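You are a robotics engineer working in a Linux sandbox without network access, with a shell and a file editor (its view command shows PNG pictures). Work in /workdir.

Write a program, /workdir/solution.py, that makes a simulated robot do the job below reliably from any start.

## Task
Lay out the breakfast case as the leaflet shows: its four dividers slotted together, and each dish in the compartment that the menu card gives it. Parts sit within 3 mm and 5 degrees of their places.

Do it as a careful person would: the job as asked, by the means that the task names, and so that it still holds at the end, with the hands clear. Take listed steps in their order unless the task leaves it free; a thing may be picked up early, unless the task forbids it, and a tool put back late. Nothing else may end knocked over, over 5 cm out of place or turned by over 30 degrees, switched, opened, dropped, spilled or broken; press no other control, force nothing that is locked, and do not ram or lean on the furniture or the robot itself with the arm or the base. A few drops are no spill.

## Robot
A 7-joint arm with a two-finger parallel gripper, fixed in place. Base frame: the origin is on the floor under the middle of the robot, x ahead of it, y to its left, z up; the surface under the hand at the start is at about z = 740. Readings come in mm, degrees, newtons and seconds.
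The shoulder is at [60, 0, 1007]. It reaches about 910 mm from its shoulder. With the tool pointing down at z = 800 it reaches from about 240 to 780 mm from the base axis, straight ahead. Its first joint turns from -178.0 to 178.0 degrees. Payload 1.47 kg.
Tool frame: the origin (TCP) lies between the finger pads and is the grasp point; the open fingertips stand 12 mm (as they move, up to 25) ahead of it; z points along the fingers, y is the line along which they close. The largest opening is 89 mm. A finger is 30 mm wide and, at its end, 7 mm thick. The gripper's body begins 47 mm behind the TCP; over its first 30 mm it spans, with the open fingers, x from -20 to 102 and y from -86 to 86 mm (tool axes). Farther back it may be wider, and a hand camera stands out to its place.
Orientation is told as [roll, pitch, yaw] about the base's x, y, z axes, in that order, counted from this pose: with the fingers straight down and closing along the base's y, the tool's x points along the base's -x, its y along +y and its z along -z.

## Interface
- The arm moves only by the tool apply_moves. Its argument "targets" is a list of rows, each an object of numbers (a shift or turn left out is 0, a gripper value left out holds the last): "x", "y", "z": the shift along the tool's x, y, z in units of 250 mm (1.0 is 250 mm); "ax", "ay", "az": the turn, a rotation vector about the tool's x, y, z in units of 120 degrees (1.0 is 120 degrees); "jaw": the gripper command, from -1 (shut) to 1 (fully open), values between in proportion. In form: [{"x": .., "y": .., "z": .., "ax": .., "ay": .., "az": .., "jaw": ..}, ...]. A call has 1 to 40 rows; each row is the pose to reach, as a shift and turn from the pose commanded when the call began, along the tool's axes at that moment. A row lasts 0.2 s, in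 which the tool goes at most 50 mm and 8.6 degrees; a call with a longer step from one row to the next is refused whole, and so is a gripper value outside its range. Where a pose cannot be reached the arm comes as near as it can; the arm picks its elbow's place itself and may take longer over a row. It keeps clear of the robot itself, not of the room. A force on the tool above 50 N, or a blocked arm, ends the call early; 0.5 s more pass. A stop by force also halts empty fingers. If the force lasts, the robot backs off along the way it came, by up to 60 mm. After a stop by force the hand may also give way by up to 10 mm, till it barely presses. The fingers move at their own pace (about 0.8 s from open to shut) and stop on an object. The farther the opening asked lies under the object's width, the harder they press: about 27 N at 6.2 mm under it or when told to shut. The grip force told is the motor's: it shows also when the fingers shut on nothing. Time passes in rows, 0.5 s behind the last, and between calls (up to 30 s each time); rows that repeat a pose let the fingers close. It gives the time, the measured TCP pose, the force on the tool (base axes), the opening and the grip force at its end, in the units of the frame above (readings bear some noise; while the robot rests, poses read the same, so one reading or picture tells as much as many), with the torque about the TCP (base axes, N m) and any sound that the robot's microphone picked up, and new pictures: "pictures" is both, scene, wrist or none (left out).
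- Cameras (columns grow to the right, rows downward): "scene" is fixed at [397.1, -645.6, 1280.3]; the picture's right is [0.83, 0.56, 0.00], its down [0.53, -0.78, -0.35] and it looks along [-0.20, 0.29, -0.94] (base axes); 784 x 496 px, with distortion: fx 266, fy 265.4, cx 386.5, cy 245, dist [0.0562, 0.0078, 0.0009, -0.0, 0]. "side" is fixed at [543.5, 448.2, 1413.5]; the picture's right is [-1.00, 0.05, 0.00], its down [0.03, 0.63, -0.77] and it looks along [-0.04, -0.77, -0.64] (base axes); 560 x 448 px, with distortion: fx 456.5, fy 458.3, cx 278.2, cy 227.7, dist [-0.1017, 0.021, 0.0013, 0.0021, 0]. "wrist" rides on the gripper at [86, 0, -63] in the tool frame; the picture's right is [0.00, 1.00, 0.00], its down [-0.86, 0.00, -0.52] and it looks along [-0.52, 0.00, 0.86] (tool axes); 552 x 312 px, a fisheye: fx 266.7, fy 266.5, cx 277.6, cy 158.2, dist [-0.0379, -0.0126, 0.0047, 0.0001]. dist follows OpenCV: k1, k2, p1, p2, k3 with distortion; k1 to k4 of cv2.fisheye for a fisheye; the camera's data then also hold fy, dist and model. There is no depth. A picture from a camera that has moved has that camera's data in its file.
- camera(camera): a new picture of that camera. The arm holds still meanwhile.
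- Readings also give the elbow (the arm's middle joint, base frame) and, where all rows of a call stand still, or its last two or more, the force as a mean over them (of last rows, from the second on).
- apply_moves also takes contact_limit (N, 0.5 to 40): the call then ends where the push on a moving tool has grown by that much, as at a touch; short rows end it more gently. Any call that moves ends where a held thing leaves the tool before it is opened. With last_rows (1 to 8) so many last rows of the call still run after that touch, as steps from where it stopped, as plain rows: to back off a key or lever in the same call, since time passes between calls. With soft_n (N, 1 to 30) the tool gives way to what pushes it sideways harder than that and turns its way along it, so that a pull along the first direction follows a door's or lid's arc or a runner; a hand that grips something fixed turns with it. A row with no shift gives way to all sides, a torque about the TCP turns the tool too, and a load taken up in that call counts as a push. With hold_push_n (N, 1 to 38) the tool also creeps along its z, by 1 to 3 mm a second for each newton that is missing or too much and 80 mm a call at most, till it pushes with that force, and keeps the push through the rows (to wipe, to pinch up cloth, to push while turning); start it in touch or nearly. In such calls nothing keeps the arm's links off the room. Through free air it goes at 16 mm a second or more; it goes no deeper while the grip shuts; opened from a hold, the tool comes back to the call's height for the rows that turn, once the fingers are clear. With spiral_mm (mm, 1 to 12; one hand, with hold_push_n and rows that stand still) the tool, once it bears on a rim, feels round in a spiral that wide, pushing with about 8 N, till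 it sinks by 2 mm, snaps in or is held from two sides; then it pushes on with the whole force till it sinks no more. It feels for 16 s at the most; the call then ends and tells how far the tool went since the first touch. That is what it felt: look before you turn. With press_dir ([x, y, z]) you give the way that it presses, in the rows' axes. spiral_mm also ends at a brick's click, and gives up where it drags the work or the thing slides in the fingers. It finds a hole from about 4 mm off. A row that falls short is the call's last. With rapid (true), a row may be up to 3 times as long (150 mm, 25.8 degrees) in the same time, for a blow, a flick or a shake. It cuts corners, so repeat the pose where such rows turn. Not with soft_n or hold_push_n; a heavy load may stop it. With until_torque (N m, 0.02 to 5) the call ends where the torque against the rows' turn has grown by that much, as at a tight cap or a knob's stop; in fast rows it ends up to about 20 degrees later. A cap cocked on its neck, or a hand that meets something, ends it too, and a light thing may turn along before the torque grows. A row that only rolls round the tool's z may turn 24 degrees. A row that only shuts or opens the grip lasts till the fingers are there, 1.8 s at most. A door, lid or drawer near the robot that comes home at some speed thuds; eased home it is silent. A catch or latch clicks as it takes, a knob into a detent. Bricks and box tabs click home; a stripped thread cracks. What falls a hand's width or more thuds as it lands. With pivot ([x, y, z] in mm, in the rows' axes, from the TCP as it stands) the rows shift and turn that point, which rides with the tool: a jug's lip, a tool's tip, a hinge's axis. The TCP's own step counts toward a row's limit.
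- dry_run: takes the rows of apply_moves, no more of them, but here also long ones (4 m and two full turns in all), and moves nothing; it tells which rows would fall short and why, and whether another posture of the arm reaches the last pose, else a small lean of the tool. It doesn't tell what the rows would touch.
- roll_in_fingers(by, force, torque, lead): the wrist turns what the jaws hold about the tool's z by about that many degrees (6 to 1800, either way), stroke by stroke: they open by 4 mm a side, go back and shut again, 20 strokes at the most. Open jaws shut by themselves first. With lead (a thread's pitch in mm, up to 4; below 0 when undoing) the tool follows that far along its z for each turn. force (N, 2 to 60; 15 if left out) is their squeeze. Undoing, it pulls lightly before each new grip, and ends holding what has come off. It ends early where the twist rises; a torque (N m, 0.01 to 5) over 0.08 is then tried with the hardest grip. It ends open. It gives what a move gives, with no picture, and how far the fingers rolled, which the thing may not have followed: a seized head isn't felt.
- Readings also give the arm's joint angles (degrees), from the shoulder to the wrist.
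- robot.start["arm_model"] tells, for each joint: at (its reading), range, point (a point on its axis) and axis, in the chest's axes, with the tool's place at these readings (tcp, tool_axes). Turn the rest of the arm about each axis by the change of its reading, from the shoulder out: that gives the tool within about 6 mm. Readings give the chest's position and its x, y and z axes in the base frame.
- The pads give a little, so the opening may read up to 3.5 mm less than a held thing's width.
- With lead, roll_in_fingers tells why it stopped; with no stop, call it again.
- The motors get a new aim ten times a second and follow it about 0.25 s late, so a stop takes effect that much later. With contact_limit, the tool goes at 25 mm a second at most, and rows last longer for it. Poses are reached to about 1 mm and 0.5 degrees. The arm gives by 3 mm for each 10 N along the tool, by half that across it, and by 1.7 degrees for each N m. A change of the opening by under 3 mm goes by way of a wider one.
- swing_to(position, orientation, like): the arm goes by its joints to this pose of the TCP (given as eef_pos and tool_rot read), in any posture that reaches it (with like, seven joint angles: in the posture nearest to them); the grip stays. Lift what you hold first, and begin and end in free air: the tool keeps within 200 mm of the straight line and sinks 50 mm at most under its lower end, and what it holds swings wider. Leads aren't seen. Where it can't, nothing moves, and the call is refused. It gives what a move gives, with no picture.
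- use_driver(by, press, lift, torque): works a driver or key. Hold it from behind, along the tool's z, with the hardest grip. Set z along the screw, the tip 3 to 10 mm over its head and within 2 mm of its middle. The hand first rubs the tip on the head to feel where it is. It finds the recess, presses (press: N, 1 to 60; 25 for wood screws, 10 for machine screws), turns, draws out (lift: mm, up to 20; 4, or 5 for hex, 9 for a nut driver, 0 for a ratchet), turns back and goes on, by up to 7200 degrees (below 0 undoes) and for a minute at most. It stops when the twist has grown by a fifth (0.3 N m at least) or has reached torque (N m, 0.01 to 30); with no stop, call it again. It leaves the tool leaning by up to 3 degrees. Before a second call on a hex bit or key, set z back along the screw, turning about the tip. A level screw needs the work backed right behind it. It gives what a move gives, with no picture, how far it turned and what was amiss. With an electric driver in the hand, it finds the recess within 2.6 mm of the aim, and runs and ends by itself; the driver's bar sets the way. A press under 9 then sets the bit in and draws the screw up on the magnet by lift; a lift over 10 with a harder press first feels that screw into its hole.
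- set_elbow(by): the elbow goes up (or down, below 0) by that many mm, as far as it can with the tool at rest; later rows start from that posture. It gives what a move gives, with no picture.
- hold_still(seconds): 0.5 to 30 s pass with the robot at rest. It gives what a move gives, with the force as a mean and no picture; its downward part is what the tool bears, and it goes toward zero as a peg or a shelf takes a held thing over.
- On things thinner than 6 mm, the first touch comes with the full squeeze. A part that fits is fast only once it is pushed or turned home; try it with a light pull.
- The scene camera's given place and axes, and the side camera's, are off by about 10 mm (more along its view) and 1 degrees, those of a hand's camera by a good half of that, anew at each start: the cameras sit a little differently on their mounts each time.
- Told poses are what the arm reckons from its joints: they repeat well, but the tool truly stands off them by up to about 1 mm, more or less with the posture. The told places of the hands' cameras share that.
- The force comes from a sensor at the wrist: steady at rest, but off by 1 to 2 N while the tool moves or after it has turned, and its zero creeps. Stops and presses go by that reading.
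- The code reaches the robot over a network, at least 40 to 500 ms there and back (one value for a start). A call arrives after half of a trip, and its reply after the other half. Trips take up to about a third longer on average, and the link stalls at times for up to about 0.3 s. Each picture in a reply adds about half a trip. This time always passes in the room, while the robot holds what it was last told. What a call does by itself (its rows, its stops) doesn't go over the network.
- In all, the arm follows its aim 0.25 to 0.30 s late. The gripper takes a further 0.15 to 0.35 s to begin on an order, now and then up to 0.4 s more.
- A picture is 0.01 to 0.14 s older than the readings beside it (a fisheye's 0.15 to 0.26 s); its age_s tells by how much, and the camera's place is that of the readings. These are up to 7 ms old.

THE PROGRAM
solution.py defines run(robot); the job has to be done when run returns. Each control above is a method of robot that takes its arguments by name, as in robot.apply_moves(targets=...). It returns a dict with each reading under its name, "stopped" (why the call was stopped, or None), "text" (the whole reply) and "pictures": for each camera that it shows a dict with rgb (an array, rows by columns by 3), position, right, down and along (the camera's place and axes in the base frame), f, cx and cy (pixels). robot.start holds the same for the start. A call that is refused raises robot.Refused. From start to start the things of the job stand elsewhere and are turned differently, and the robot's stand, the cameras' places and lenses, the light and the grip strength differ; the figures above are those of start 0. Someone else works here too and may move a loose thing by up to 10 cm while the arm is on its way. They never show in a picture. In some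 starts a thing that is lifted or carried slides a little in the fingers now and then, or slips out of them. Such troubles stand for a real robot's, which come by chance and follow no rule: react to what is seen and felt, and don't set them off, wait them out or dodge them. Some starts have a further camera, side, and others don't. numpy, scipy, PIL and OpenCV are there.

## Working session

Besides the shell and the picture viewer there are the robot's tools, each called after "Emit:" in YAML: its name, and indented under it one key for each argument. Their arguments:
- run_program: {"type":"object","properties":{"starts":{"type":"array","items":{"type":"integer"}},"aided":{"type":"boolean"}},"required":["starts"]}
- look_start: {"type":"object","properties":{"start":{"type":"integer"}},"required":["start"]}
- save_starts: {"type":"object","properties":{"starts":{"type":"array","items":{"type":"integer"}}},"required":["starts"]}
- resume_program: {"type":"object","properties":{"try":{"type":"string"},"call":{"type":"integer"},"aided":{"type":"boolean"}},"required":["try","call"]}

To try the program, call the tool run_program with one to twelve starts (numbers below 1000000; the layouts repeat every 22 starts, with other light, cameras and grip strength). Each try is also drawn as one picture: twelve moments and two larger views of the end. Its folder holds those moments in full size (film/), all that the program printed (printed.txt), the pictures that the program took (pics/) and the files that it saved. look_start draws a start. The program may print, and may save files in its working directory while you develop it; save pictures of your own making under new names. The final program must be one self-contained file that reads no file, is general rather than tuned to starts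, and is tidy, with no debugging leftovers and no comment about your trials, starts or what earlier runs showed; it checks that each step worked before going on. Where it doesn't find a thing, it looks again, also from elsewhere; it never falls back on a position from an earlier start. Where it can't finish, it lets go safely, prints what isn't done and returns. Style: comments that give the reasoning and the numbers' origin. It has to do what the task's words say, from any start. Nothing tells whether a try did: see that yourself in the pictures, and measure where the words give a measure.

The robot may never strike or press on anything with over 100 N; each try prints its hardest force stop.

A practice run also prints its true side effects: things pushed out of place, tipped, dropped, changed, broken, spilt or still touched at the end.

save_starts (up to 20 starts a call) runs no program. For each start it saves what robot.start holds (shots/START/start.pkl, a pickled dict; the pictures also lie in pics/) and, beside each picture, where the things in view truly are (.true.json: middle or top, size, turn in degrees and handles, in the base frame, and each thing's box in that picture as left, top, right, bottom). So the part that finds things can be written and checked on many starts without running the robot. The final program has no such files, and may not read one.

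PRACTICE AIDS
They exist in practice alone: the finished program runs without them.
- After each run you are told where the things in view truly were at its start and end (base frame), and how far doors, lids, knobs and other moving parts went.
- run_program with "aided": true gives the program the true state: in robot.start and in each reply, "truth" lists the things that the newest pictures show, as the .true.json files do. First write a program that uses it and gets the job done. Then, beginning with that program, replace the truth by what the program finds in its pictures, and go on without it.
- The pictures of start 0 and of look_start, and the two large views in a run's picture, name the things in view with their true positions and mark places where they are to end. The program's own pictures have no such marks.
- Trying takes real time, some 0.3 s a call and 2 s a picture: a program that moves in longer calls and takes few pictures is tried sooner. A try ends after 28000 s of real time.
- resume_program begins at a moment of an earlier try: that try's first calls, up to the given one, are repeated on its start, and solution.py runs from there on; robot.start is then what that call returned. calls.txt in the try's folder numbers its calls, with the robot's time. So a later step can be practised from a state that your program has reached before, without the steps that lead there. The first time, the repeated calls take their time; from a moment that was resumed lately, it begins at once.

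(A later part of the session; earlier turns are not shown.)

Emit:
run_program:
  starts: [212,213,214,215,216,217,218,219,220,221,222,223]

```text
start 212: the program ran to its end; ended at 529 s after 270 calls; force stops 0; side effects: none; picture: runs/023_start212/film.png
truly, at the start (base frame, mm): black lacquer breakfast case middle [628.0, 119.0, 755.0], turned -1.0 degrees; long red divider middle [480.0, 382.0, 761.0], turned -67.0 degrees; short black divider middle [576.0, 421.0, 761.0], turned -67.0 degrees; long red divider middle [528.0, 402.0, 761.0], turned -67.0 degrees; short black divider middle [624.0, 441.0, 761.0], turned -67.0 degrees; brown dish middle [636.0, -92.0, 762.0], turned -76.0 degrees; white dish middle [404.0, -280.0, 762.0], turned -173.0 degrees; teal dish middle [718.0, -157.0, 762.0], turned -173.0 degrees; yellow dish middle [296.0, -94.0, 762.0], turned 162.0 degrees; blue dish middle [395.0, -99.0, 762.0], turned -68.0 degrees; pink dish middle [486.0, -64.0, 762.0], turned -30.0 degrees; purple dish middle [548.0, -212.0, 762.0], turned 122.0 degrees; orange dish middle [428.0, 118.0, 762.0], turned 43.0 degrees; green dish middle [680.0, -279.0, 762.0], turned 12.0 degrees
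truly, at the end (base frame, mm): black lacquer breakfast case middle [627.0, 119.0, 755.0], turned -1.0 degrees; long red divider middle [628.0, 152.0, 761.0], turned 178.0 degrees; short black divider middle [663.0, 117.0, 761.0], turned -92.0 degrees; long red divider middle [626.0, 86.0, 761.0], turned 178.0 degrees; short black divider middle [591.0, 119.0, 761.0], turned -92.0 degrees; brown dish middle [554.0, 56.0, 770.0], turned -118.0 degrees; white dish middle [625.0, 53.0, 770.0], turned 169.0 degrees; teal dish middle [698.0, 52.0, 770.0], turned -107.0 degrees; yellow dish middle [556.0, 121.0, 770.0], turned -127.0 degrees; blue dish middle [627.0, 118.0, 770.0], turned -105.0 degrees; pink dish middle [700.0, 117.0, 770.0], turned 29.0 degrees; purple dish middle [559.0, 187.0, 770.0], turned 164.0 degrees; orange dish middle [629.0, 185.0, 770.0], turned 43.0 degrees; green dish middle [702.0, 183.0, 770.0], turned 35.0 degrees; leaflet middle [854.0, 186.0, 873.0], turned -90.0 degrees; divider holder middle [552.0, 411.0, 748.0], turned -67.0 degrees
The breakfast case is laid out.

start 213: the program ran to its end; ended at 459 s after 272 calls; force stops 0; side effects: none; picture: runs/023_start213/film.png
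truly, at the start (base frame, mm): black lacquer breakfast case middle [597.0, 116.0, 755.0], turned -84.0 degrees; long red divider middle [391.0, 361.0, 761.0], turned -71.0 degrees; short black divider middle [489.0, 394.0, 761.0], turned -71.0 degrees; long red divider middle [440.0, 378.0, 761.0], turned -71.0 degrees; short black divider middle [538.0, 411.0, 761.0], turned -71.0 degrees; brown dish middle [694.0, -241.0, 762.0], turned -115.0 degrees; white dish middle [596.0, -229.0, 762.0], turned 91.0 degrees; teal dish middle [423.0, 18.0, 762.0], turned -19.0 degrees; yellow dish middle [632.0, -83.0, 762.0], turned 18.0 degrees; blue dish middle [750.0, -65.0, 762.0], turned 124.0 degrees; pink dish middle [579.0, -330.0, 762.0], turned 77.0 degrees; purple dish middle [489.0, -216.0, 762.0], turned -139.0 degrees; orange dish middle [435.0, -76.0, 762.0], turned -15.0 degrees; green dish middle [430.0, 150.0, 762.0], turned 0.0 degrees
truly, at the end (base frame, mm): black lacquer breakfast case middle [597.0, 116.0, 755.0], turned -84.0 degrees; long red divider middle [630.0, 119.0, 761.0], turned -84.0 degrees; short black divider middle [601.0, 80.0, 761.0], turned -174.0 degrees; long red divider middle [565.0, 112.0, 761.0], turned -84.0 degrees; short black divider middle [594.0, 152.0, 761.0], turned -174.0 degrees; brown dish middle [525.0, 180.0, 770.0], turned -50.0 degrees; white dish middle [533.0, 109.0, 770.0], turned 163.0 degrees; teal dish middle [540.0, 37.0, 770.0], turned -13.0 degrees; yellow dish middle [591.0, 187.0, 770.0], turned -12.0 degrees; blue dish middle [598.0, 115.0, 770.0], turned 89.0 degrees; pink dish middle [606.0, 44.0, 770.0], turned 113.0 degrees; purple dish middle [656.0, 194.0, 770.0], turned -67.0 degrees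; orange dish middle [664.0, 122.0, 770.0], turned 48.0 degrees; green dish middle [671.0, 51.0, 770.0], turned -20.0 degrees; leaflet middle [910.0, 143.0, 873.0], turned -92.0 degrees; divider holder middle [465.0, 386.0, 748.0], turned -71.0 degrees
The breakfast case is laid out.

start 214: the program ran to its end; ended at 492 s after 272 calls; force stops 0; side effects: none; picture: runs/023_start214/film.png
truly, at the start (base frame, mm): black lacquer breakfast case middle [538.0, -415.0, 755.0], turned -117.0 degrees; long red divider middle [644.0, -139.0, 761.0], turned -129.0 degrees; short black divider middle [725.0, -203.0, 761.0], turned -129.0 degrees; long red divider middle [685.0, -171.0, 761.0], turned -129.0 degrees; short black divider middle [766.0, -236.0, 761.0], turned -129.0 degrees; brown dish middle [374.0, -574.0, 762.0], turned -118.0 degrees; white dish middle [250.0, -406.0, 762.0], turned -6.0 degrees; teal dish middle [271.0, -551.0, 762.0], turned -135.0 degrees; yellow dish middle [271.0, -678.0, 762.0], turned -145.0 degrees; blue dish middle [429.0, -190.0, 762.0], turned 113.0 degrees; pink dish middle [353.0, -308.0, 762.0], turned 0.0 degrees; purple dish middle [205.0, -617.0, 762.0], turned -4.0 degrees; orange dish middle [423.0, -646.0, 762.0], turned -67.0 degrees; green dish middle [89.0, -551.0, 762.0], turned -43.0 degrees
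truly, at the end (base frame, mm): black lacquer breakfast case middle [538.0, -415.0, 755.0], turned -117.0 degrees; long red divider middle [567.0, -430.0, 761.0], turned 63.0 degrees; short black divider middle [521.0, -447.0, 761.0], turned 153.0 degrees; long red divider middle [509.0, -400.0, 761.0], turned 63.0 degrees; short black divider middle [555.0, -383.0, 761.0], turned 153.0 degrees; brown dish middle [513.0, -321.0, 770.0], turned -124.0 degrees; white dish middle [480.0, -385.0, 770.0], turned -6.0 degrees; teal dish middle [447.0, -450.0, 770.0], turned -111.0 degrees; yellow dish middle [571.0, -350.0, 770.0], turned -61.0 degrees; blue dish middle [539.0, -415.0, 770.0], turned 155.0 degrees; pink dish middle [505.0, -480.0, 770.0], turned 0.0 degrees; purple dish middle [630.0, -382.0, 770.0], turned 1.0 degrees; orange dish middle [596.0, -445.0, 770.0], turned -85.0 degrees; green dish middle [564.0, -509.0, 770.0], turned -1.0 degrees; divider holder middle [705.0, -187.0, 748.0], turned -129.0 degrees; leaflet middle [778.0, -561.0, 873.0], turned -139.0 degrees
The breakfast case is laid out.

start 215: the program ran to its end; ended at 524 s after 269 calls; force stops 0; side effects: none; picture: runs/023_start215/film.png
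truly, at the start (base frame, mm): black lacquer breakfast case middle [590.0, 270.0, 755.0], turned -90.0 degrees; long red divider middle [472.0, 506.0, 761.0], turned -62.0 degrees; short black divider middle [564.0, 555.0, 761.0], turned -62.0 degrees; long red divider middle [518.0, 531.0, 761.0], turned -62.0 degrees; short black divider middle [610.0, 579.0, 761.0], turned -62.0 degrees; brown dish middle [398.0, -133.0, 762.0], turned -60.0 degrees; white dish middle [712.0, 5.0, 762.0], turned -72.0 degrees; teal dish middle [521.0, 27.0, 762.0], turned -137.0 degrees; yellow dish middle [672.0, -151.0, 762.0], turned 75.0 degrees; blue dish middle [636.0, 86.0, 762.0], turned -163.0 degrees; pink dish middle [496.0, -96.0, 762.0], turned -77.0 degrees; purple dish middle [368.0, 77.0, 762.0], turned -15.0 degrees; orange dish middle [430.0, 294.0, 762.0], turned -126.0 degrees; green dish middle [590.0, -71.0, 762.0], turned 92.0 degrees
truly, at the end (base frame, mm): black lacquer breakfast case middle [590.0, 270.0, 755.0], turned -90.0 degrees; long red divider middle [623.0, 270.0, 761.0], turned -90.0 degrees; short black divider middle [590.0, 235.0, 761.0], turned -180.0 degrees; long red divider middle [557.0, 270.0, 761.0], turned -90.0 degrees; short black divider middle [590.0, 306.0, 761.0], turned -180.0 degrees; brown dish middle [525.0, 342.0, 770.0], turned 0.0 degrees; white dish middle [525.0, 270.0, 770.0], turned -36.0 degrees; teal dish middle [525.0, 199.0, 770.0], turned -119.0 degrees; yellow dish middle [590.0, 342.0, 770.0], turned 122.0 degrees; blue dish middle [590.0, 270.0, 770.0], turned -134.0 degrees; pink dish middle [591.0, 199.0, 770.0], turned -47.0 degrees; purple dish middle [657.0, 342.0, 770.0], turned 15.0 degrees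; orange dish middle [656.0, 270.0, 770.0], turned -114.0 degrees; green dish middle [657.0, 198.0, 770.0], turned 116.0 degrees; divider holder middle [541.0, 543.0, 748.0], turned -62.0 degrees; leaflet middle [839.0, 307.0, 873.0], turned -98.0 degrees
The breakfast case is laid out.

start 216: the program ran to its end; ended at 490 s after 276 calls; force stops 0; side effects: none; picture: runs/023_start216/film.png
truly, at the start (base frame, mm): black lacquer breakfast case middle [596.0, -385.0, 755.0], turned -135.0 degrees; long red divider middle [656.0, -58.0, 761.0], turned -151.0 degrees; short black divider middle [706.0, -150.0, 761.0], turned -151.0 degrees; long red divider middle [681.0, -104.0, 761.0], turned -151.0 degrees; short black divider middle [731.0, -195.0, 761.0], turned -151.0 degrees; brown dish middle [309.0, -279.0, 762.0], turned 156.0 degrees; white dish middle [405.0, -578.0, 762.0], turned 60.0 degrees; teal dish middle [404.0, -332.0, 762.0], turned -91.0 degrees; yellow dish middle [387.0, -709.0, 762.0], turned -136.0 degrees; blue dish middle [490.0, -242.0, 762.0], turned 4.0 degrees; pink dish middle [435.0, -494.0, 762.0], turned 146.0 degrees; purple dish middle [240.0, -543.0, 762.0], turned 166.0 degrees; orange dish middle [581.0, -635.0, 762.0], turned -24.0 degrees; green dish middle [296.0, -653.0, 762.0], turned -120.0 degrees
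truly, at the end (base frame, mm): black lacquer breakfast case middle [596.0, -385.0, 755.0], turned -135.0 degrees; long red divider middle [619.0, -409.0, 761.0], turned -135.0 degrees; short black divider middle [570.0, -412.0, 761.0], turned 135.0 degrees; long red divider middle [572.0, -362.0, 761.0], turned -135.0 degrees; short black divider middle [621.0, -361.0, 761.0], turned 135.0 degrees; brown dish middle [600.0, -289.0, 770.0], turned 120.0 degrees; white dish middle [549.0, -340.0, 770.0], turned 36.0 degrees; teal dish middle [499.0, -391.0, 770.0], turned -91.0 degrees; yellow dish middle [645.0, -335.0, 770.0], turned -73.0 degrees; blue dish middle [596.0, -386.0, 770.0], turned -50.0 degrees; pink dish middle [545.0, -436.0, 770.0], turned 158.0 degrees; purple dish middle [693.0, -381.0, 770.0], turned -121.0 degrees; orange dish middle [642.0, -431.0, 770.0], turned 25.0 degrees; green dish middle [591.0, -483.0, 770.0], turned -91.0 degrees; divider holder middle [694.0, -127.0, 748.0], turned -151.0 degrees; leaflet middle [862.0, -526.0, 873.0], turned -126.0 degrees
The breakfast case is laid out.

start 217: the program ran to its end; ended at 488 s after 276 calls; force stops 0; side effects: none; picture: runs/023_start217/film.png
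truly, at the start (base frame, mm): black lacquer breakfast case middle [541.0, 115.0, 755.0], turned -96.0 degrees; long red divider middle [470.0, 367.0, 761.0], turned -92.0 degrees; short black divider middle [574.0, 364.0, 761.0], turned -92.0 degrees; long red divider middle [522.0, 366.0, 761.0], turned -92.0 degrees; short black divider middle [626.0, 363.0, 761.0], turned -92.0 degrees; brown dish middle [651.0, -196.0, 762.0], turned 27.0 degrees; white dish middle [657.0, -365.0, 762.0], turned -117.0 degrees; teal dish middle [550.0, -94.0, 762.0], turned -43.0 degrees; yellow dish middle [657.0, -73.0, 762.0], turned -19.0 degrees; blue dish middle [709.0, 56.0, 762.0], turned 166.0 degrees; pink dish middle [516.0, -212.0, 762.0], turned 111.0 degrees; purple dish middle [509.0, -345.0, 762.0], turned -101.0 degrees; orange dish middle [378.0, 31.0, 762.0], turned -112.0 degrees; green dish middle [403.0, -137.0, 762.0], turned -132.0 degrees; menu card middle [795.0, -250.0, 834.0], turned -97.0 degrees
truly, at the end (base frame, mm): black lacquer breakfast case middle [541.0, 115.0, 755.0], turned -96.0 degrees; long red divider middle [574.0, 112.0, 761.0], turned -96.0 degrees; short black divider middle [538.0, 79.0, 761.0], turned 174.0 degrees; long red divider middle [508.0, 118.0, 761.0], turned -96.0 degrees; short black divider middle [545.0, 151.0, 761.0], turned 174.0 degrees; brown dish middle [484.0, 194.0, 770.0], turned 75.0 degrees; white dish middle [477.0, 123.0, 770.0], turned -52.0 degrees; teal dish middle [470.0, 51.0, 770.0], turned -24.0 degrees; yellow dish middle [549.0, 187.0, 770.0], turned 17.0 degrees; blue dish middle [542.0, 116.0, 770.0], turned 138.0 degrees; pink dish middle [535.0, 44.0, 770.0], turned 141.0 degrees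; purple dish middle [614.0, 180.0, 770.0], turned -29.0 degrees; orange dish middle [607.0, 108.0, 770.0], turned -76.0 degrees; green dish middle [599.0, 37.0, 770.0], turned -102.0 degrees; divider holder middle [548.0, 365.0, 748.0], turned -92.0 degrees; leaflet middle [887.0, 122.0, 873.0], turned -92.0 degrees
The breakfast case is laid out.

start 218: the program ran to its end; ended at 448 s after 270 calls; force stops 0; side effects: none; picture: runs/023_start218/film.png
truly, at the start (base frame, mm): black lacquer breakfast case middle [628.0, 122.0, 755.0], turned -93.0 degrees; long red divider middle [558.0, 446.0, 761.0], turned -106.0 degrees; short black divider middle [658.0, 417.0, 761.0], turned -106.0 degrees; long red divider middle [608.0, 432.0, 761.0], turned -106.0 degrees; short black divider middle [708.0, 402.0, 761.0], turned -106.0 degrees; brown dish middle [662.0, -332.0, 762.0], turned 128.0 degrees; white dish middle [733.0, -64.0, 762.0], turned 151.0 degrees; teal dish middle [401.0, 147.0, 762.0], turned -8.0 degrees; yellow dish middle [703.0, -195.0, 762.0], turned -2.0 degrees; blue dish middle [437.0, 0.0, 762.0], turned -141.0 degrees; pink dish middle [418.0, -131.0, 762.0], turned 161.0 degrees; purple dish middle [526.0, -301.0, 762.0], turned -177.0 degrees; orange dish middle [624.0, -50.0, 762.0], turned -149.0 degrees; green dish middle [616.0, -241.0, 762.0], turned -16.0 degrees
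truly, at the end (base frame, mm): black lacquer breakfast case middle [628.0, 122.0, 755.0], turned -93.0 degrees; long red divider middle [661.0, 120.0, 761.0], turned -93.0 degrees; short black divider middle [627.0, 86.0, 761.0], turned 178.0 degrees; long red divider middle [595.0, 123.0, 761.0], turned -93.0 degrees; short black divider middle [629.0, 158.0, 761.0], turned 177.0 degrees; brown dish middle [566.0, 196.0, 770.0], turned 116.0 degrees; white dish middle [563.0, 124.0, 770.0], turned 115.0 degrees; teal dish middle [559.0, 53.0, 770.0], turned -26.0 degrees; yellow dish middle [632.0, 195.0, 770.0], turned 52.0 degrees; blue dish middle [628.0, 122.0, 770.0], turned 178.0 degrees; pink dish middle [626.0, 50.0, 770.0], turned -175.0 degrees; purple dish middle [697.0, 191.0, 770.0], turned -105.0 degrees; orange dish middle [694.0, 119.0, 770.0], turned -102.0 degrees; green dish middle [691.0, 48.0, 770.0], turned 14.0 degrees; divider holder middle [633.0, 424.0, 748.0], turned -106.0 degrees; leaflet middle [886.0, 193.0, 873.0], turned -90.0 degrees
The breakfast case is laid out.

start 219: the program ran to its end; ended at 778 s after 403 calls; force stops 0; side effects: none; picture: runs/023_start219/film.png
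truly, at the start (base frame, mm): black lacquer breakfast case middle [438.0, 96.0, 755.0], turned 7.0 degrees; long red divider middle [444.0, 485.0, 761.0], turned -123.0 degrees; short black divider middle [530.0, 428.0, 761.0], turned -123.0 degrees; long red divider middle [487.0, 456.0, 761.0], turned -123.0 degrees; short black divider middle [574.0, 399.0, 761.0], turned -123.0 degrees; brown dish middle [459.0, -225.0, 762.0], turned 99.0 degrees; white dish middle [624.0, 75.0, 762.0], turned 63.0 degrees; teal dish middle [631.0, -49.0, 762.0], turned 5.0 degrees; yellow dish middle [721.0, -86.0, 762.0], turned -144.0 degrees; blue dish middle [627.0, 192.0, 762.0], turned -153.0 degrees; pink dish middle [352.0, -102.0, 762.0], turned 124.0 degrees; purple dish middle [582.0, -236.0, 762.0], turned -155.0 degrees; orange dish middle [733.0, 101.0, 762.0], turned 101.0 degrees; green dish middle [459.0, -90.0, 762.0], turned 138.0 degrees; divider holder middle [509.0, 442.0, 748.0], turned -123.0 degrees
truly, at the end (base frame, mm): black lacquer breakfast case middle [438.0, 96.0, 755.0], turned 7.0 degrees; long red divider middle [434.0, 129.0, 761.0], turned -173.0 degrees; short black divider middle [474.0, 100.0, 761.0], turned -83.0 degrees; long red divider middle [443.0, 63.0, 761.0], turned -173.0 degrees; short black divider middle [403.0, 91.0, 761.0], turned -83.0 degrees; brown dish middle [374.0, 22.0, 770.0], turned -167.0 degrees; white dish middle [447.0, 32.0, 770.0], turned 117.0 degrees; teal dish middle [518.0, 40.0, 770.0], turned 163.0 degrees; yellow dish middle [368.0, 87.0, 770.0], turned 120.0 degrees; blue dish middle [439.0, 97.0, 770.0], turned -91.0 degrees; pink dish middle [510.0, 107.0, 770.0], turned -152.0 degrees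; purple dish middle [360.0, 153.0, 770.0], turned -107.0 degrees; orange dish middle [430.0, 162.0, 770.0], turned 120.0 degrees; green dish middle [501.0, 171.0, 770.0], turned 175.0 degrees
blue dish: it slipped out of the fingers
yellow dish: it slipped out of the fingers
teal dish: it slipped out of the fingers
The breakfast case is laid out.

start 220: the program ran to its end; ended at 464 s after 271 calls; force stops 0; side effects: none; picture: runs/023_start220/film.png
truly, at the start (base frame, mm): black lacquer breakfast case middle [590.0, -328.0, 755.0], turned -135.0 degrees; long red divider middle [659.0, -31.0, 761.0], turned -147.0 degrees; short black divider middle [715.0, -119.0, 761.0], turned -147.0 degrees; long red divider middle [687.0, -75.0, 761.0], turned -147.0 degrees; short black divider middle [744.0, -162.0, 761.0], turned -147.0 degrees; brown dish middle [404.0, -551.0, 762.0], turned -64.0 degrees; white dish middle [507.0, -590.0, 762.0], turned -65.0 degrees; teal dish middle [335.0, -289.0, 762.0], turned -97.0 degrees; yellow dish middle [128.0, -558.0, 762.0], turned -108.0 degrees; blue dish middle [412.0, -415.0, 762.0], turned 42.0 degrees; pink dish middle [205.0, -382.0, 762.0], turned -85.0 degrees; purple dish middle [283.0, -444.0, 762.0], turned 142.0 degrees; orange dish middle [454.0, -190.0, 762.0], turned -150.0 degrees; green dish middle [252.0, -662.0, 762.0], turned 166.0 degrees; divider holder middle [701.0, -97.0, 748.0], turned -147.0 degrees
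truly, at the end (base frame, mm): black lacquer breakfast case middle [590.0, -328.0, 755.0], turned -135.0 degrees; long red divider middle [613.0, -351.0, 761.0], turned -135.0 degrees; short black divider middle [564.0, -353.0, 761.0], turned 135.0 degrees; long red divider middle [566.0, -304.0, 761.0], turned -135.0 degrees; short black divider middle [615.0, -302.0, 761.0], turned 135.0 degrees; brown dish middle [594.0, -230.0, 770.0], turned -11.0 degrees; white dish middle [543.0, -282.0, 770.0], turned -17.0 degrees; teal dish middle [493.0, -334.0, 770.0], turned -85.0 degrees; yellow dish middle [640.0, -277.0, 770.0], turned -31.0 degrees; blue dish middle [590.0, -327.0, 770.0], turned 5.0 degrees; pink dish middle [540.0, -379.0, 770.0], turned -48.0 degrees; purple dish middle [688.0, -323.0, 770.0], turned -152.0 degrees; orange dish middle [637.0, -374.0, 770.0], turned -126.0 degrees; green dish middle [586.0, -425.0, 770.0], turned -158.0 degrees; leaflet middle [775.0, -552.0, 873.0], turned -137.0 degrees; divider holder middle [701.0, -97.0, 748.0], turned -147.0 degrees
The breakfast case is laid out.

start 221: the program ran to its end; ended at 450 s after 271 calls; force stops 0; side effects: none; picture: runs/023_start221/film.png
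truly, at the start (base frame, mm): black lacquer breakfast case middle [527.0, 117.0, 755.0], turned -5.0 degrees; long red divider middle [400.0, 383.0, 761.0], turned -101.0 degrees; short black divider middle [502.0, 363.0, 761.0], turned -101.0 degrees; long red divider middle [451.0, 373.0, 761.0], turned -101.0 degrees; short black divider middle [553.0, 353.0, 761.0], turned -101.0 degrees; brown dish middle [586.0, -246.0, 762.0], turned -160.0 degrees; white dish middle [347.0, -167.0, 762.0], turned -30.0 degrees; teal dish middle [362.0, -19.0, 762.0], turned 84.0 degrees; yellow dish middle [695.0, -262.0, 762.0], turned 110.0 degrees; blue dish middle [482.0, -85.0, 762.0], turned -74.0 degrees; pink dish middle [708.0, -147.0, 762.0], turned -91.0 degrees; purple dish middle [497.0, -243.0, 762.0], turned 154.0 degrees; orange dish middle [707.0, -37.0, 762.0], turned 86.0 degrees; green dish middle [629.0, -128.0, 762.0], turned -160.0 degrees
truly, at the end (base frame, mm): black lacquer breakfast case middle [527.0, 117.0, 755.0], turned -5.0 degrees; long red divider middle [531.0, 149.0, 761.0], turned 175.0 degrees; short black divider middle [564.0, 113.0, 761.0], turned -95.0 degrees; long red divider middle [525.0, 84.0, 761.0], turned 175.0 degrees; short black divider middle [492.0, 120.0, 761.0], turned -95.0 degrees; brown dish middle [449.0, 58.0, 770.0], turned 170.0 degrees; white dish middle [520.0, 52.0, 770.0], turned -54.0 degrees; teal dish middle [593.0, 46.0, 770.0], turned 137.0 degrees; yellow dish middle [456.0, 124.0, 770.0], turned 176.0 degrees; blue dish middle [527.0, 117.0, 770.0], turned -117.0 degrees; pink dish middle [599.0, 111.0, 770.0], turned -31.0 degrees; purple dish middle [463.0, 189.0, 770.0], turned -152.0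 degrees; orange dish middle [534.0, 183.0, 770.0], turned 134.0 degrees; green dish middle [605.0, 176.0, 770.0], turned -130.0 degrees; divider holder middle [476.0, 368.0, 748.0], turned -101.0 degrees; leaflet middle [874.0, 173.0, 873.0], turned -95.0 degrees
The breakfast case is laid out.

start 222: the program ran to its end; ended at 550 s after 307 calls; force stops 0; side effects: none; picture: runs/023_start222/film.png
truly, at the start (base frame, mm): black lacquer breakfast case middle [508.0, 78.0, 755.0], turned -76.0 degrees; long red divider middle [527.0, 332.0, 761.0], turned -78.0 degrees; short black divider middle [629.0, 354.0, 761.0], turned -78.0 degrees; long red divider middle [578.0, 343.0, 761.0], turned -78.0 degrees; short black divider middle [680.0, 365.0, 761.0], turned -78.0 degrees; brown dish middle [323.0, -17.0, 762.0], turned -72.0 degrees; white dish middle [634.0, -417.0, 762.0], turned 171.0 degrees; teal dish middle [723.0, 68.0, 762.0], turned 6.0 degrees; yellow dish middle [395.0, -222.0, 762.0], turned -69.0 degrees; blue dish middle [709.0, 212.0, 762.0], turned 59.0 degrees; pink dish middle [525.0, -353.0, 762.0], turned 4.0 degrees; purple dish middle [531.0, -192.0, 762.0], turned 178.0 degrees; orange dish middle [626.0, -118.0, 762.0], turned 64.0 degrees; green dish middle [688.0, -19.0, 762.0], turned -100.0 degrees; divider holder middle [604.0, 348.0, 748.0], turned -78.0 degrees
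truly, at the end (base frame, mm): black lacquer breakfast case middle [508.0, 78.0, 755.0], turned -76.0 degrees; long red divider middle [540.0, 87.0, 761.0], turned 104.0 degrees; short black divider middle [516.0, 44.0, 761.0], turned -166.0 degrees; long red divider middle [475.0, 71.0, 761.0], turned 104.0 degrees; short black divider middle [499.0, 113.0, 761.0], turned -166.0 degrees; brown dish middle [427.0, 133.0, 770.0], turned 66.0 degrees; white dish middle [445.0, 62.0, 770.0], turned -98.0 degrees; teal dish middle [463.0, -7.0, 770.0], turned 0.0 degrees; yellow dish middle [491.0, 149.0, 770.0], turned 21.0 degrees; blue dish middle [508.0, 78.0, 770.0], turned 18.0 degrees; pink dish middle [528.0, 8.0, 770.0], turned 40.0 degrees; purple dish middle [555.0, 164.0, 770.0], turned -99.0 degrees; orange dish middle [573.0, 94.0, 770.0], turned 40.0 degrees; green dish middle [590.0, 24.0, 770.0], turned -100.0 degrees; divider holder middle [604.0, 348.0, 748.0], turned -78.0 degrees
The breakfast case is laid out.

start 223: the program ran to its end; ended at 577 s after 271 calls; force stops 0; side effects: none; picture: runs/023_start223/film.png
truly, at the start (base frame, mm): black lacquer breakfast case middle [626.0, 94.0, 755.0], turned -89.0 degrees; long red divider middle [516.0, 401.0, 761.0], turned -111.0 degrees; short black divider middle [613.0, 364.0, 761.0], turned -111.0 degrees; long red divider middle [564.0, 383.0, 761.0], turned -111.0 degrees; short black divider middle [661.0, 345.0, 761.0], turned -111.0 degrees; brown dish middle [596.0, -245.0, 762.0], turned 88.0 degrees; white dish middle [605.0, -372.0, 762.0], turned -89.0 degrees; teal dish middle [509.0, -73.0, 762.0], turned -87.0 degrees; yellow dish middle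 [668.0, -300.0, 762.0], turned -10.0 degrees; blue dish middle [366.0, 51.0, 762.0], turned 112.0 degrees; pink dish middle [311.0, -85.0, 762.0], turned 82.0 degrees; purple dish middle [387.0, -375.0, 762.0], turned 96.0 degrees; orange dish middle [687.0, -168.0, 762.0], turned 178.0 degrees; green dish middle [601.0, -144.0, 762.0], turned 147.0 degrees; divider holder middle [589.0, 373.0, 748.0], turned -111.0 degrees
truly, at the end (base frame, mm): black lacquer breakfast case middle [626.0, 94.0, 755.0], turned -89.0 degrees; long red divider middle [659.0, 94.0, 761.0], turned -89.0 degrees; short black divider middle [627.0, 58.0, 761.0], turned -180.0 degrees; long red divider middle [593.0, 94.0, 761.0], turned -89.0 degrees; short black divider middle [626.0, 130.0, 761.0], turned -180.0 degrees; brown dish middle [560.0, 165.0, 770.0], turned 154.0 degrees; white dish middle [561.0, 94.0, 770.0], turned -3.0 degrees; teal dish middle [562.0, 21.0, 770.0], turned -87.0 degrees; yellow dish middle [626.0, 166.0, 770.0], turned 56.0 degrees; blue dish middle [627.0, 94.0, 770.0], turned 141.0 degrees; pink dish middle [628.0, 22.0, 770.0], turned 101.0 degrees; purple dish middle [692.0, 168.0, 770.0], turned -168.0 degrees; orange dish middle [693.0, 95.0, 770.0], turned -123.0 degrees; green dish middle [693.0, 23.0, 770.0], turned 159.0 degrees; leaflet middle [883.0, 98.0, 873.0], turned -85.0 degrees; divider holder middle [589.0, 373.0, 748.0], turned -111.0 degrees
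The breakfast case is laid out.
```

```bash
cd /workdir && cat build.sh && ./build.sh clean && wc -l solution.py && sed -n 1,420p solution.py
```

```text
#!/bin/sh
cd /workdir; cat prog/[a-y]_*.py > solution.py
[ "$1" = clean ] || cat dev/debug.py $2 >> solution.py
python3 -m py_compile solution.py && wc -l solution.py
1638 solution.py
1638 solution.py
"""Lays out the breakfast case: long dividers, short dividers, then the dishes row by row.

Everything is found with the wrist camera, whose mount is first calibrated on the case. Each
part is looked at just before it is gripped, measured in the hand, lowered to a touch and
checked in its place. A part that is lost on the way is sought, set right and laid again.

Lengths are in mm, angles in degrees, forces in N. A pose is a 4 x 4 matrix in the base frame.
A spread is how far a pose may be off, as three shifts and three turns in its own frame.
"""
import itertools
from collections import namedtuple
from contextlib import suppress
from functools import cache

import cv2
import numpy as np
from numpy.linalg import inv, norm
from scipy.ndimage import gaussian_filter1d
from scipy.optimize import linear_sum_assignment
from scipy.spatial.transform import Rotation

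# ---------------------------------------------------------------------------------------------
# The kit, as measured on its parts. A part's frame lies at its middle, z up, x along its length.

TABLE = 740.0
CASE = np.array([222.0, 204.0, 30.0])
WALL = 6.0
FLOOR = 8.0                       # the case's floor, and the holder's slots, above the table
CELL = np.array([72.0, 66.0])     # from one compartment to the next
HOLDER = np.array([120.0, 200.0, 16.0])
SLOTS = {-78: "red", -26: "red", 26: "black", 78: "black"}             # along the holder's y
DIVIDER = {"red": np.array([209.0, 6.0, 26.0]), "black": np.array([190.0, 6.0, 26.0])}
DISH = np.array([52.0, 52.0, 45.0])
LYING = 87                        # the tilt of a dish on its side, as it narrows toward its foot
FOOD = {"purple": "yellow", "orange": "green", "green": "yellow",      # the colour in each dish
        "yellow": "black", "blue": "white", "pink": "green",
        "brown": "white", "white": "plum", "teal": "orange"}
BOARD_SLOPE = 62                  # the leaflet and the menu card lean back on struts
LEAFLET = (420, 305)              # width, and length up the slope
CARD = (180, 216)


class Trouble(Exception):
    """A step did not work."""


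# ---------------------------------------------------------------------------------------------
# Geometry. The helpers take single poses and stacks of poses alike.

UP = np.array([0.0, 0.0, 1.0])
MIDDLE = np.zeros((1, 3))


def unit(v):
    return v / np.maximum(norm(v, axis=-1, keepdims=True), 1e-9)


def wrap(angle):
    return (angle + 180) % 360 - 180


def heading(v):
    return np.degrees(np.arctan2(v[..., 1], v[..., 0]))


def tilt(pose):
    return np.degrees(np.arccos(np.clip(pose[..., 2, 2], -1, 1)))


def grid(*axes):
    """All combinations of these values, a row for each."""
    return np.array(list(itertools.product(*axes)), float)


def circle(radius, z, count):
    angle = np.linspace(0, 2 * np.pi, count, endpoint=False)
    return np.column_stack([radius * np.cos(angle), radius * np.sin(angle), np.full(count, z)])


def frame(origin, axes=np.eye(3)):
    pose = np.zeros(np.broadcast_shapes(np.shape(origin)[:-1], axes.shape[:-2]) + (4, 4))
    pose[..., :3, :3], pose[..., :3, 3], pose[..., 3, 3] = axes, origin, 1
    return pose


def shift(x=0.0, y=0.0, z=0.0):
    return frame([x, y, z])


def turn(x=0.0, y=0.0, z=0.0):
    """The pose of a rotation vector."""
    return frame(np.zeros(3), cv2.Rodrigues(np.radians([x, y, z]))[0])


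def stepped(pose, step):
    """The pose after a shift and a turn (six numbers) in its own frame."""
    return pose @ frame(step[..., :3], Rotation.from_rotvec(np.radians(step[..., 3:])).as_matrix())


def step_between(start, goal):
    """The six numbers that take start to goal."""
    relative = inv(start) @ goal
    return np.hstack([place(relative), Rotation.from_matrix(relative[..., :3, :3]).as_rotvec(degrees=True)])


def place(pose):
    return pose[..., :3, 3]


def apart(a, b):
    return norm(place(a) - place(b), axis=-1)


def apply(pose, points):
    return points @ np.swapaxes(pose[..., :3, :3], -1, -2) + place(pose)[..., None, :]


def gap(points, pose, size):
    """How far points are from a box, or from a dish; below zero inside."""
    local = abs(apply(inv(pose), points))
    if size is DISH:
        local[..., :2] = norm(local[..., :2], axis=-1, keepdims=True) * [1, 0]
    beyond = local - size / 2
    return norm(np.maximum(beyond, 0), axis=-1) + np.minimum(beyond.max(-1), 0)


def board_block(foot, width, length):
    """A leaning board with the room behind it, as a box."""
    return foot @ turn(x=BOARD_SLOPE) @ shift(0, length / 2, -150), np.array([width, length, 300.0])


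# ---------------------------------------------------------------------------------------------
# The robot's shape, from its description.

SHOULDER = np.array([60.0, 0.0, 1007.0])
UNTURNED = turn(y=180)            # the tool's pose at zero roll, pitch and yaw
DOWN = turn(x=180)                # fingers down, with the camera toward +x
CAMERA = shift(86, 0, -63.4) @ turn(y=-31.14) @ turn(z=90)             # in the tool's frame
WIDEST = 89.0
NEAREST = 185.0                   # the least reach from the shoulder


def azimuth(pose):
    return heading(place(pose) - SHOULDER)


def reach(pose):
    return norm((place(pose) - SHOULDER)[..., :2], axis=-1)


def fingertip(opening):
    """How far the tips stand ahead of the TCP: the links swing them back as they open."""
    return np.interp(opening, [0, 24, 44, 70, WIDEST], [24.5, 25, 23.7, 19, 12])


def finger_blocks(opening):
    """The corners of each finger's plate (30 by 7), and of its rib and link as the camera sees them."""
    pad, tip = opening / 2, fingertip(opening)
    plate = grid([-15, 15], [pad, pad + 7], [tip, tip - 31])
    rib = grid([-7, 7], [pad, pad + 14], [tip - 6, tip - 60])
    link = np.vstack([grid([-15, 15], [pad + 2, pad + 20], [tip - 32, tip - 80]),
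                      grid([-15, 15], [pad + 50], [tip - 62, tip - 90])])
    return [block * [1, side, 1] for side in (-1, 1) for block in (plate, rib, link)]


# ---------------------------------------------------------------------------------------------
# Seeing. A thing is described by probes (points that should show a colour), which find it, and
# by edges (dark on their inner side), which fix its pose to a fraction of a pixel.

# Hue, its tolerance, least saturation, least and most brightness: measured on the parts in
# pictures that are scaled to make the table white. The glaze pales much where it mirrors.
HUES = {"red": (0, 11, .35, .25, .95), "orange": (19, 9, .35, .6, 2), "brown": (18, 16, .12, .2, .65),
        "wood": (33, 9, .17, .55, 1.2), "yellow": (47, 9, .35, .5, 2), "green": (115, 28, .2, .2, 2),
        "teal": (184, 18, .22, .2, 2), "blue": (226, 14, .28, .2, 2), "purple": (266, 18, .2, .2, 2),
        "pink": (335, 17, .14, .6, 2), "plum": (351, 8, .35, .25, .95)}

Probe = namedtuple("Probe", "colour points normals", defaults=[UP])
# An edge counts where its face is turned to the camera and the face beyond it is not.
Edges = namedtuple("Edges", "points tangents normals beyond")


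def ramp(value, zero, one):
    return np.clip((value - zero) / (one - zero), 0, 1)


class View:
    """One wrist picture. Its maps hold NaN at the lens's rim, the fingers and any ignored boxes."""

    def __init__(self, picture, tool, opening, mount, ignored=()):
        self.picture, self.tool, self.opening = picture, tool, opening
        self.camera = tool @ mount
        rgb = picture["rgb"].astype(np.float32)
        clear = np.zeros(rgb.shape[:2], np.uint8)
        cv2.circle(clear, (round(picture["cx"]), round(picture["cy"])), rgb.shape[1] // 2 - 4, 1, -1)
        clear &= self.beside([apply(tool, block) for block in finger_blocks(opening)] + pieces(ignored))
        clear = cv2.erode(clear, np.ones((5, 5), np.uint8)) > 0
        self.veil = np.where(clear, 0, np.nan).astype(np.float32)
        # The table fills most of the pale pixels: it gives the exposure and the colour cast.
        shown = rgb[clear][::7]
        rgb /= np.median(shown[shown.min(1) >= .7 * np.percentile(shown.min(1), 92)], 0) + 1e-3
        rgb = cv2.GaussianBlur(rgb, (0, 0), .7)
        self.tones = np.sqrt(rgb) + self.veil[..., None]          # the root brings out dark edges
        self.hsv = cv2.cvtColor(rgb, cv2.COLOR_RGB2HSV)
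        self.grey = rgb.mean(2) + self.veil
        self.maps = {}

    def pixels(self, points):
        """Where points in the camera's frame show (OpenCV's fisheye model)."""
        lens = self.picture
        x, y, z = np.moveaxis(points, -1, 0).astype(np.float32, order="C")
        off_axis = np.sqrt(x * x + y * y) + 1e-6
        angle = np.minimum(np.arctan2(off_axis, z), 1.5)
        scale = angle * np.polyval(np.float32([*lens["dist"][::-1], 1]), angle * angle) / off_axis
        return np.stack([x * scale * float(lens["f"]) + float(lens["cx"]),
                         y * scale * float(lens["fy"]) + float(lens["cy"])], -1)

    def beside(self, blocks):
        """A map that is 0 where these blocks show, each given by its corners, and 1 elsewhere."""
        clear = np.ones(self.picture["rgb"].shape[:2], np.uint8)
        for block in blocks:
            corners = self.pixels(apply(inv(self.camera), block)).round().astype(np.int32)
            cv2.fillConvexPoly(clear, cv2.convexHull(corners), 0)
        return clear

    def shows(self, colour):
        """How well each pixel fits a colour, from 0 to 1."""
        if colour not in self.maps:
            hue, saturation, value = cv2.split(self.hsv)
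            if colour.startswith("not "):
                fit = 1 - self.shows(colour[4:])
            elif colour == "black":
                fit = ramp(value, .6, .36) * ramp(saturation * value, .16, .08)
            elif colour == "white":
                fit = ramp(value, .5, .8) * ramp(saturation, .2, .1)
            elif colour == "vivid":
                fit = ramp(saturation, .14, .28)
            elif colour == "pale":                                # table or paper, also in shade
                fit = ramp(value, .42, .7) * ramp(saturation, .26, .16)
            elif colour == "china":                               # lighter or bluer than the table
                bluish = ramp(abs(hue - 215), 50, 25) * ramp(saturation, .02, .06)
                fit = self.shows("pale") * (ramp(value, 1.04, 1.16) + bluish) / 2
            else:
                middle, tolerance, vivid, darkest, lightest = HUES[colour]
                fit = (np.exp(-.5 * (wrap(hue - middle) / tolerance) ** 2)
                       * ramp(saturation, .4 * vivid, vivid)
                       * ramp(value, .6 * darkest, darkest) * ramp(value, 1.3 * lightest, lightest))
            self.maps[colour] = fit + self.veil
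        return self.maps[colour]

    def colour_at(self, poses, probe):
        """The fit at each point of a probe, for poses in the camera's frame; NaN if unseen."""
        fit = sample(self.shows(probe.colour), self.pixels(apply(poses, probe.points)))
        return np.where(facing(poses, probe.points, probe.normals), fit, np.nan)

    def contrast(self, these, those):
        """How much pairs of pixels differ, from 0 to 1; if unseen, as much as bare grain does."""
        step = norm(sample(self.tones, these) - sample(self.tones, those), axis=-1)
        return np.nan_to_num(step / (step + .06), nan=.25)

    def outline(self, pose, edges):
        """The edge points that show at a pose in the camera's frame, their pixels and normals."""
        at = self.pixels(apply(pose, edges.points))
        along = unit(self.pixels(apply(pose, edges.points + edges.tangents)) - at)
        shown = (facing(pose, edges.points, edges.normals) & ~facing(pose, edges.points, edges.beyond)
                 & np.isfinite(sample(self.veil, at[None])[0]))
        return edges.points[shown], at[shown], along[shown, ::-1] * np.float32([-1, 1])

    def match(self, pose, edges, span):
        """For each visible edge point, the best step from dark to light within span pixels.

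        Gives the points, the pixels of the steps, the outward directions there and weights.
        """
        points, at, out = self.outline(pose, edges)
        if not len(points):
            return points, at, out, np.zeros(0)
        along = out[:, ::-1] * np.float32([1, -1])
        blur = max(1.2, span / 1.5)                               # in samples, two to the pixel
        pad = round(3 * blur)
        offsets = np.arange(-2 * span - pad, 2 * span + pad + 1, dtype=np.float32) / 2
        lines = at[:, None] + offsets[:, None] * out[:, None]
        strips = np.mean([sample(self.grey, lines + k * along[:, None]) for k in (-1.5, 0, 1.5)], 0)
        shown = np.isfinite(strips[:, len(offsets) // 2 - 4:][:, :9]).all(1)
        # Scaled so that a sharp step gives its height; one of .12 of the table's white counts fully.
        steps = gaussian_filter1d(strips[shown], blur, order=1, truncate=3)[:, pad:-pad] * 2.5 * blur
        before, middle, after = steps[:, :-2], steps[:, 1:-1], steps[:, 2:]
        offsets = offsets[pad + 1:-pad - 1]
        peaks = np.where((middle > before) & (middle > after), middle, 0) * (1 - .3 * (offsets / span) ** 2)
        vertex = (after - before) / (8 * middle - 4 * (before + after) + 1e-9)       # of a parabola
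        refined = np.nan_to_num(offsets + np.clip(vertex, -.25, .25))
        offset = np.take_along_axis(refined, peaks.argmax(1)[:, None], 1)
        return points[shown], at[shown] + offset * out[shown], out[shown], ramp(peaks.max(1), .02, .12)


def pieces(boxes):
    """Boxes cut into small blocks, as the lens bends their long edges; with a margin of 1 mm."""
    return [apply(pose, grid([x, x + 1], [y, y + 1], [-4, 4]) * (size + 2) / 8)
            for pose, size in boxes for x, y in grid(range(-4, 4), range(-4, 4))]


def sample(image, pixels):
    return cv2.remap(image, pixels, None, cv2.INTER_LINEAR, borderValue=np.nan)


def facing(poses, points, normals):
    """Which points lie on a surface that is turned to the camera, for poses in its frame."""
    normals = np.broadcast_to(normals, points.shape)
    return place(inv(poses)) @ normals.T > np.sum(normals * points, 1)


def likeness(views, poses, probes):
    """From 0 to 1, how well things at these poses would explain the views.

    Near views count most. It is a geometric mean over the probes, as all of them have to fit;
    one that hardly shows counts as a poor fit.
    """
    local = [inv(view.camera) @ poses for view in views]
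    weights = [(400 / np.maximum(norm(place(seen), axis=1), 100)) ** 4 for seen in local]
    logs = []
    for probe in probes:
        fits = [view.colour_at(seen, probe) for view, seen in zip(views, local)]
        total = sum(weight * np.nansum(fit, 1) for weight, fit in zip(weights, fits))
        count = sum(weight * np.isfinite(fit).sum(1) for weight, fit in zip(weights, fits))
        shown = ramp(np.isfinite(fits).sum((0, 2)), 0, .3 * len(probe.points))
        logs.append(np.log(.02 + shown * total / (count + 1e-9) + (1 - shown) * .25))
    return np.exp(np.mean(logs, 0))


def search(score, seeds, spread):
    """The pose with the highest score, and that score.

    The best seeds climb by random steps of this spread (three shifts, three turns); each round
    keeps fewer of them and takes shorter steps.
    """
    random = np.random.default_rng(0)
    poses = seeds
    scores = np.concatenate([score(batch) for batch in np.array_split(seeds, len(seeds) // 2000 + 1)])
    for stage, keep in enumerate((128, 96, 64, 32, 16, 8, 4, 2, 1)):
        steps = random.normal(size=(max(12, 160 // keep), 6)) * spread * .75 ** stage
        steps[0] = 0
        tried = stepped(poses[np.argsort(-scores)[:keep], None], steps)
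        scores = score(tried.reshape(-1, 4, 4)).reshape(len(tried), -1)
        poses, scores = tried[np.arange(len(tried)), scores.argmax(1)], scores.max(1)
    return poses[0], scores[0]


def find(views, seeds, probes, spread):
    """The pose at which the probes fit best, and how well: about .8 or more for a thing in plain view."""
    return search(lambda poses: likeness(views, poses, probes), seeds, spread)


def trace(views, pose, edges, spread):
    """The pose nearby whose edges lie best on those in the views, and their contrast (0 to 1)."""
    outlines = [(view, *view.outline(inv(view.camera) @ pose, edges)) for view in views]

    def score(poses):
        contrasts = [np.zeros((len(poses), 1))]
        for view, points, at, out in outlines:
            if len(points):
                moved = view.pixels(apply(inv(view.camera) @ poses, points)) - at
                there = at + out * np.sum(moved * out, -1, keepdims=True)
                contrasts.append(view.contrast(there - out, there + out))
        # A slight pull toward the given pose settles what the views leave open.
        strayed = step_between(pose, poses) / np.maximum(spread, 1e-3 + .1 * max(spread))
        return np.hstack(contrasts).mean(1) - .003 * np.sum(strayed ** 2, 1)

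    steps = np.random.default_rng(1).normal(size=(1500, 6)) * spread
    return search(score, stepped(pose, steps), np.array(spread) / 3)


def adjust(views, seen_from, edges, spread, spans, x=None):
    """Robust least squares: the numbers x that lay the edges on those in the views.

    seen_from(view, x) is the thing's pose in that view's camera; spread is how far from zero each
    number is expected (0 holds it). Also gives the share of the edge points that agree.
    """
    def misses(x):
        return np.concatenate([np.sum((view.pixels(apply(seen_from(view, x), points)) - found) * out, 1)
                               for view, (points, found, out, _) in zip(views, matches)])

    free = np.flatnonzero(spread)
    prior = 1 / np.array(spread, float)[free] ** 2
    x = np.zeros(len(spread)) if x is None else x.copy()
    for span in spans:
        matches = [view.match(seen_from(view, x), edges, span) for view in views]
        trust = np.concatenate([match[3] for match in matches])
        miss = misses(x)
        slopes = np.column_stack([(misses(x + .1 * axis) - miss) / .1 for axis in np.eye(len(x))[free]])
        step = np.zeros(len(free))
        for scale in (span / 1.5, span / 3, span / 3, span / 3):
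            weighted = slopes.T * trust / (1 + ((miss + slopes @ step) / scale) ** 2)
            step = -np.linalg.solve(weighted @ slopes + np.diag(prior), weighted @ miss + prior * x[free])
        x[free] += step
    return x, np.sum(trust * (abs(miss + slopes @ step) < 1.2)) / max(len(trust), 25)


def fit(views, pose, edges, spread, spans=(6, 4, 3, 2)):
    """The pose nearby that fits the edges in the views, and the share of them that agree."""
    x, agreement = adjust(views, lambda view, x: inv(view.camera) @ stepped(pose, x), edges, spread, spans)
    return stepped(pose, x), agreement


def seeds_around(middle, radius, spacing, heights, yaws=(0,)):
    """Upright poses on a grid over a disc."""
    steps = np.arange(-(radius // spacing), radius // spacing + 1) * spacing
    spots = grid(steps, steps, np.atleast_1d(heights))
    spots = spots[norm(spots[:, :2], axis=1) <= radius] + [*middle[:2], 0]
    return np.concatenate([frame(spots) @ turn(z=yaw) for yaw in yaws])


# ---------------------------------------------------------------------------------------------
# What the things look like, with the measures taken from close views of them.

OUTWARD = circle(1, 0, 60)


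def level_edges(points, tangents):
    normals = np.tile(UP, (len(points), 1))
    return Edges(points, tangents, normals, -normals)
```

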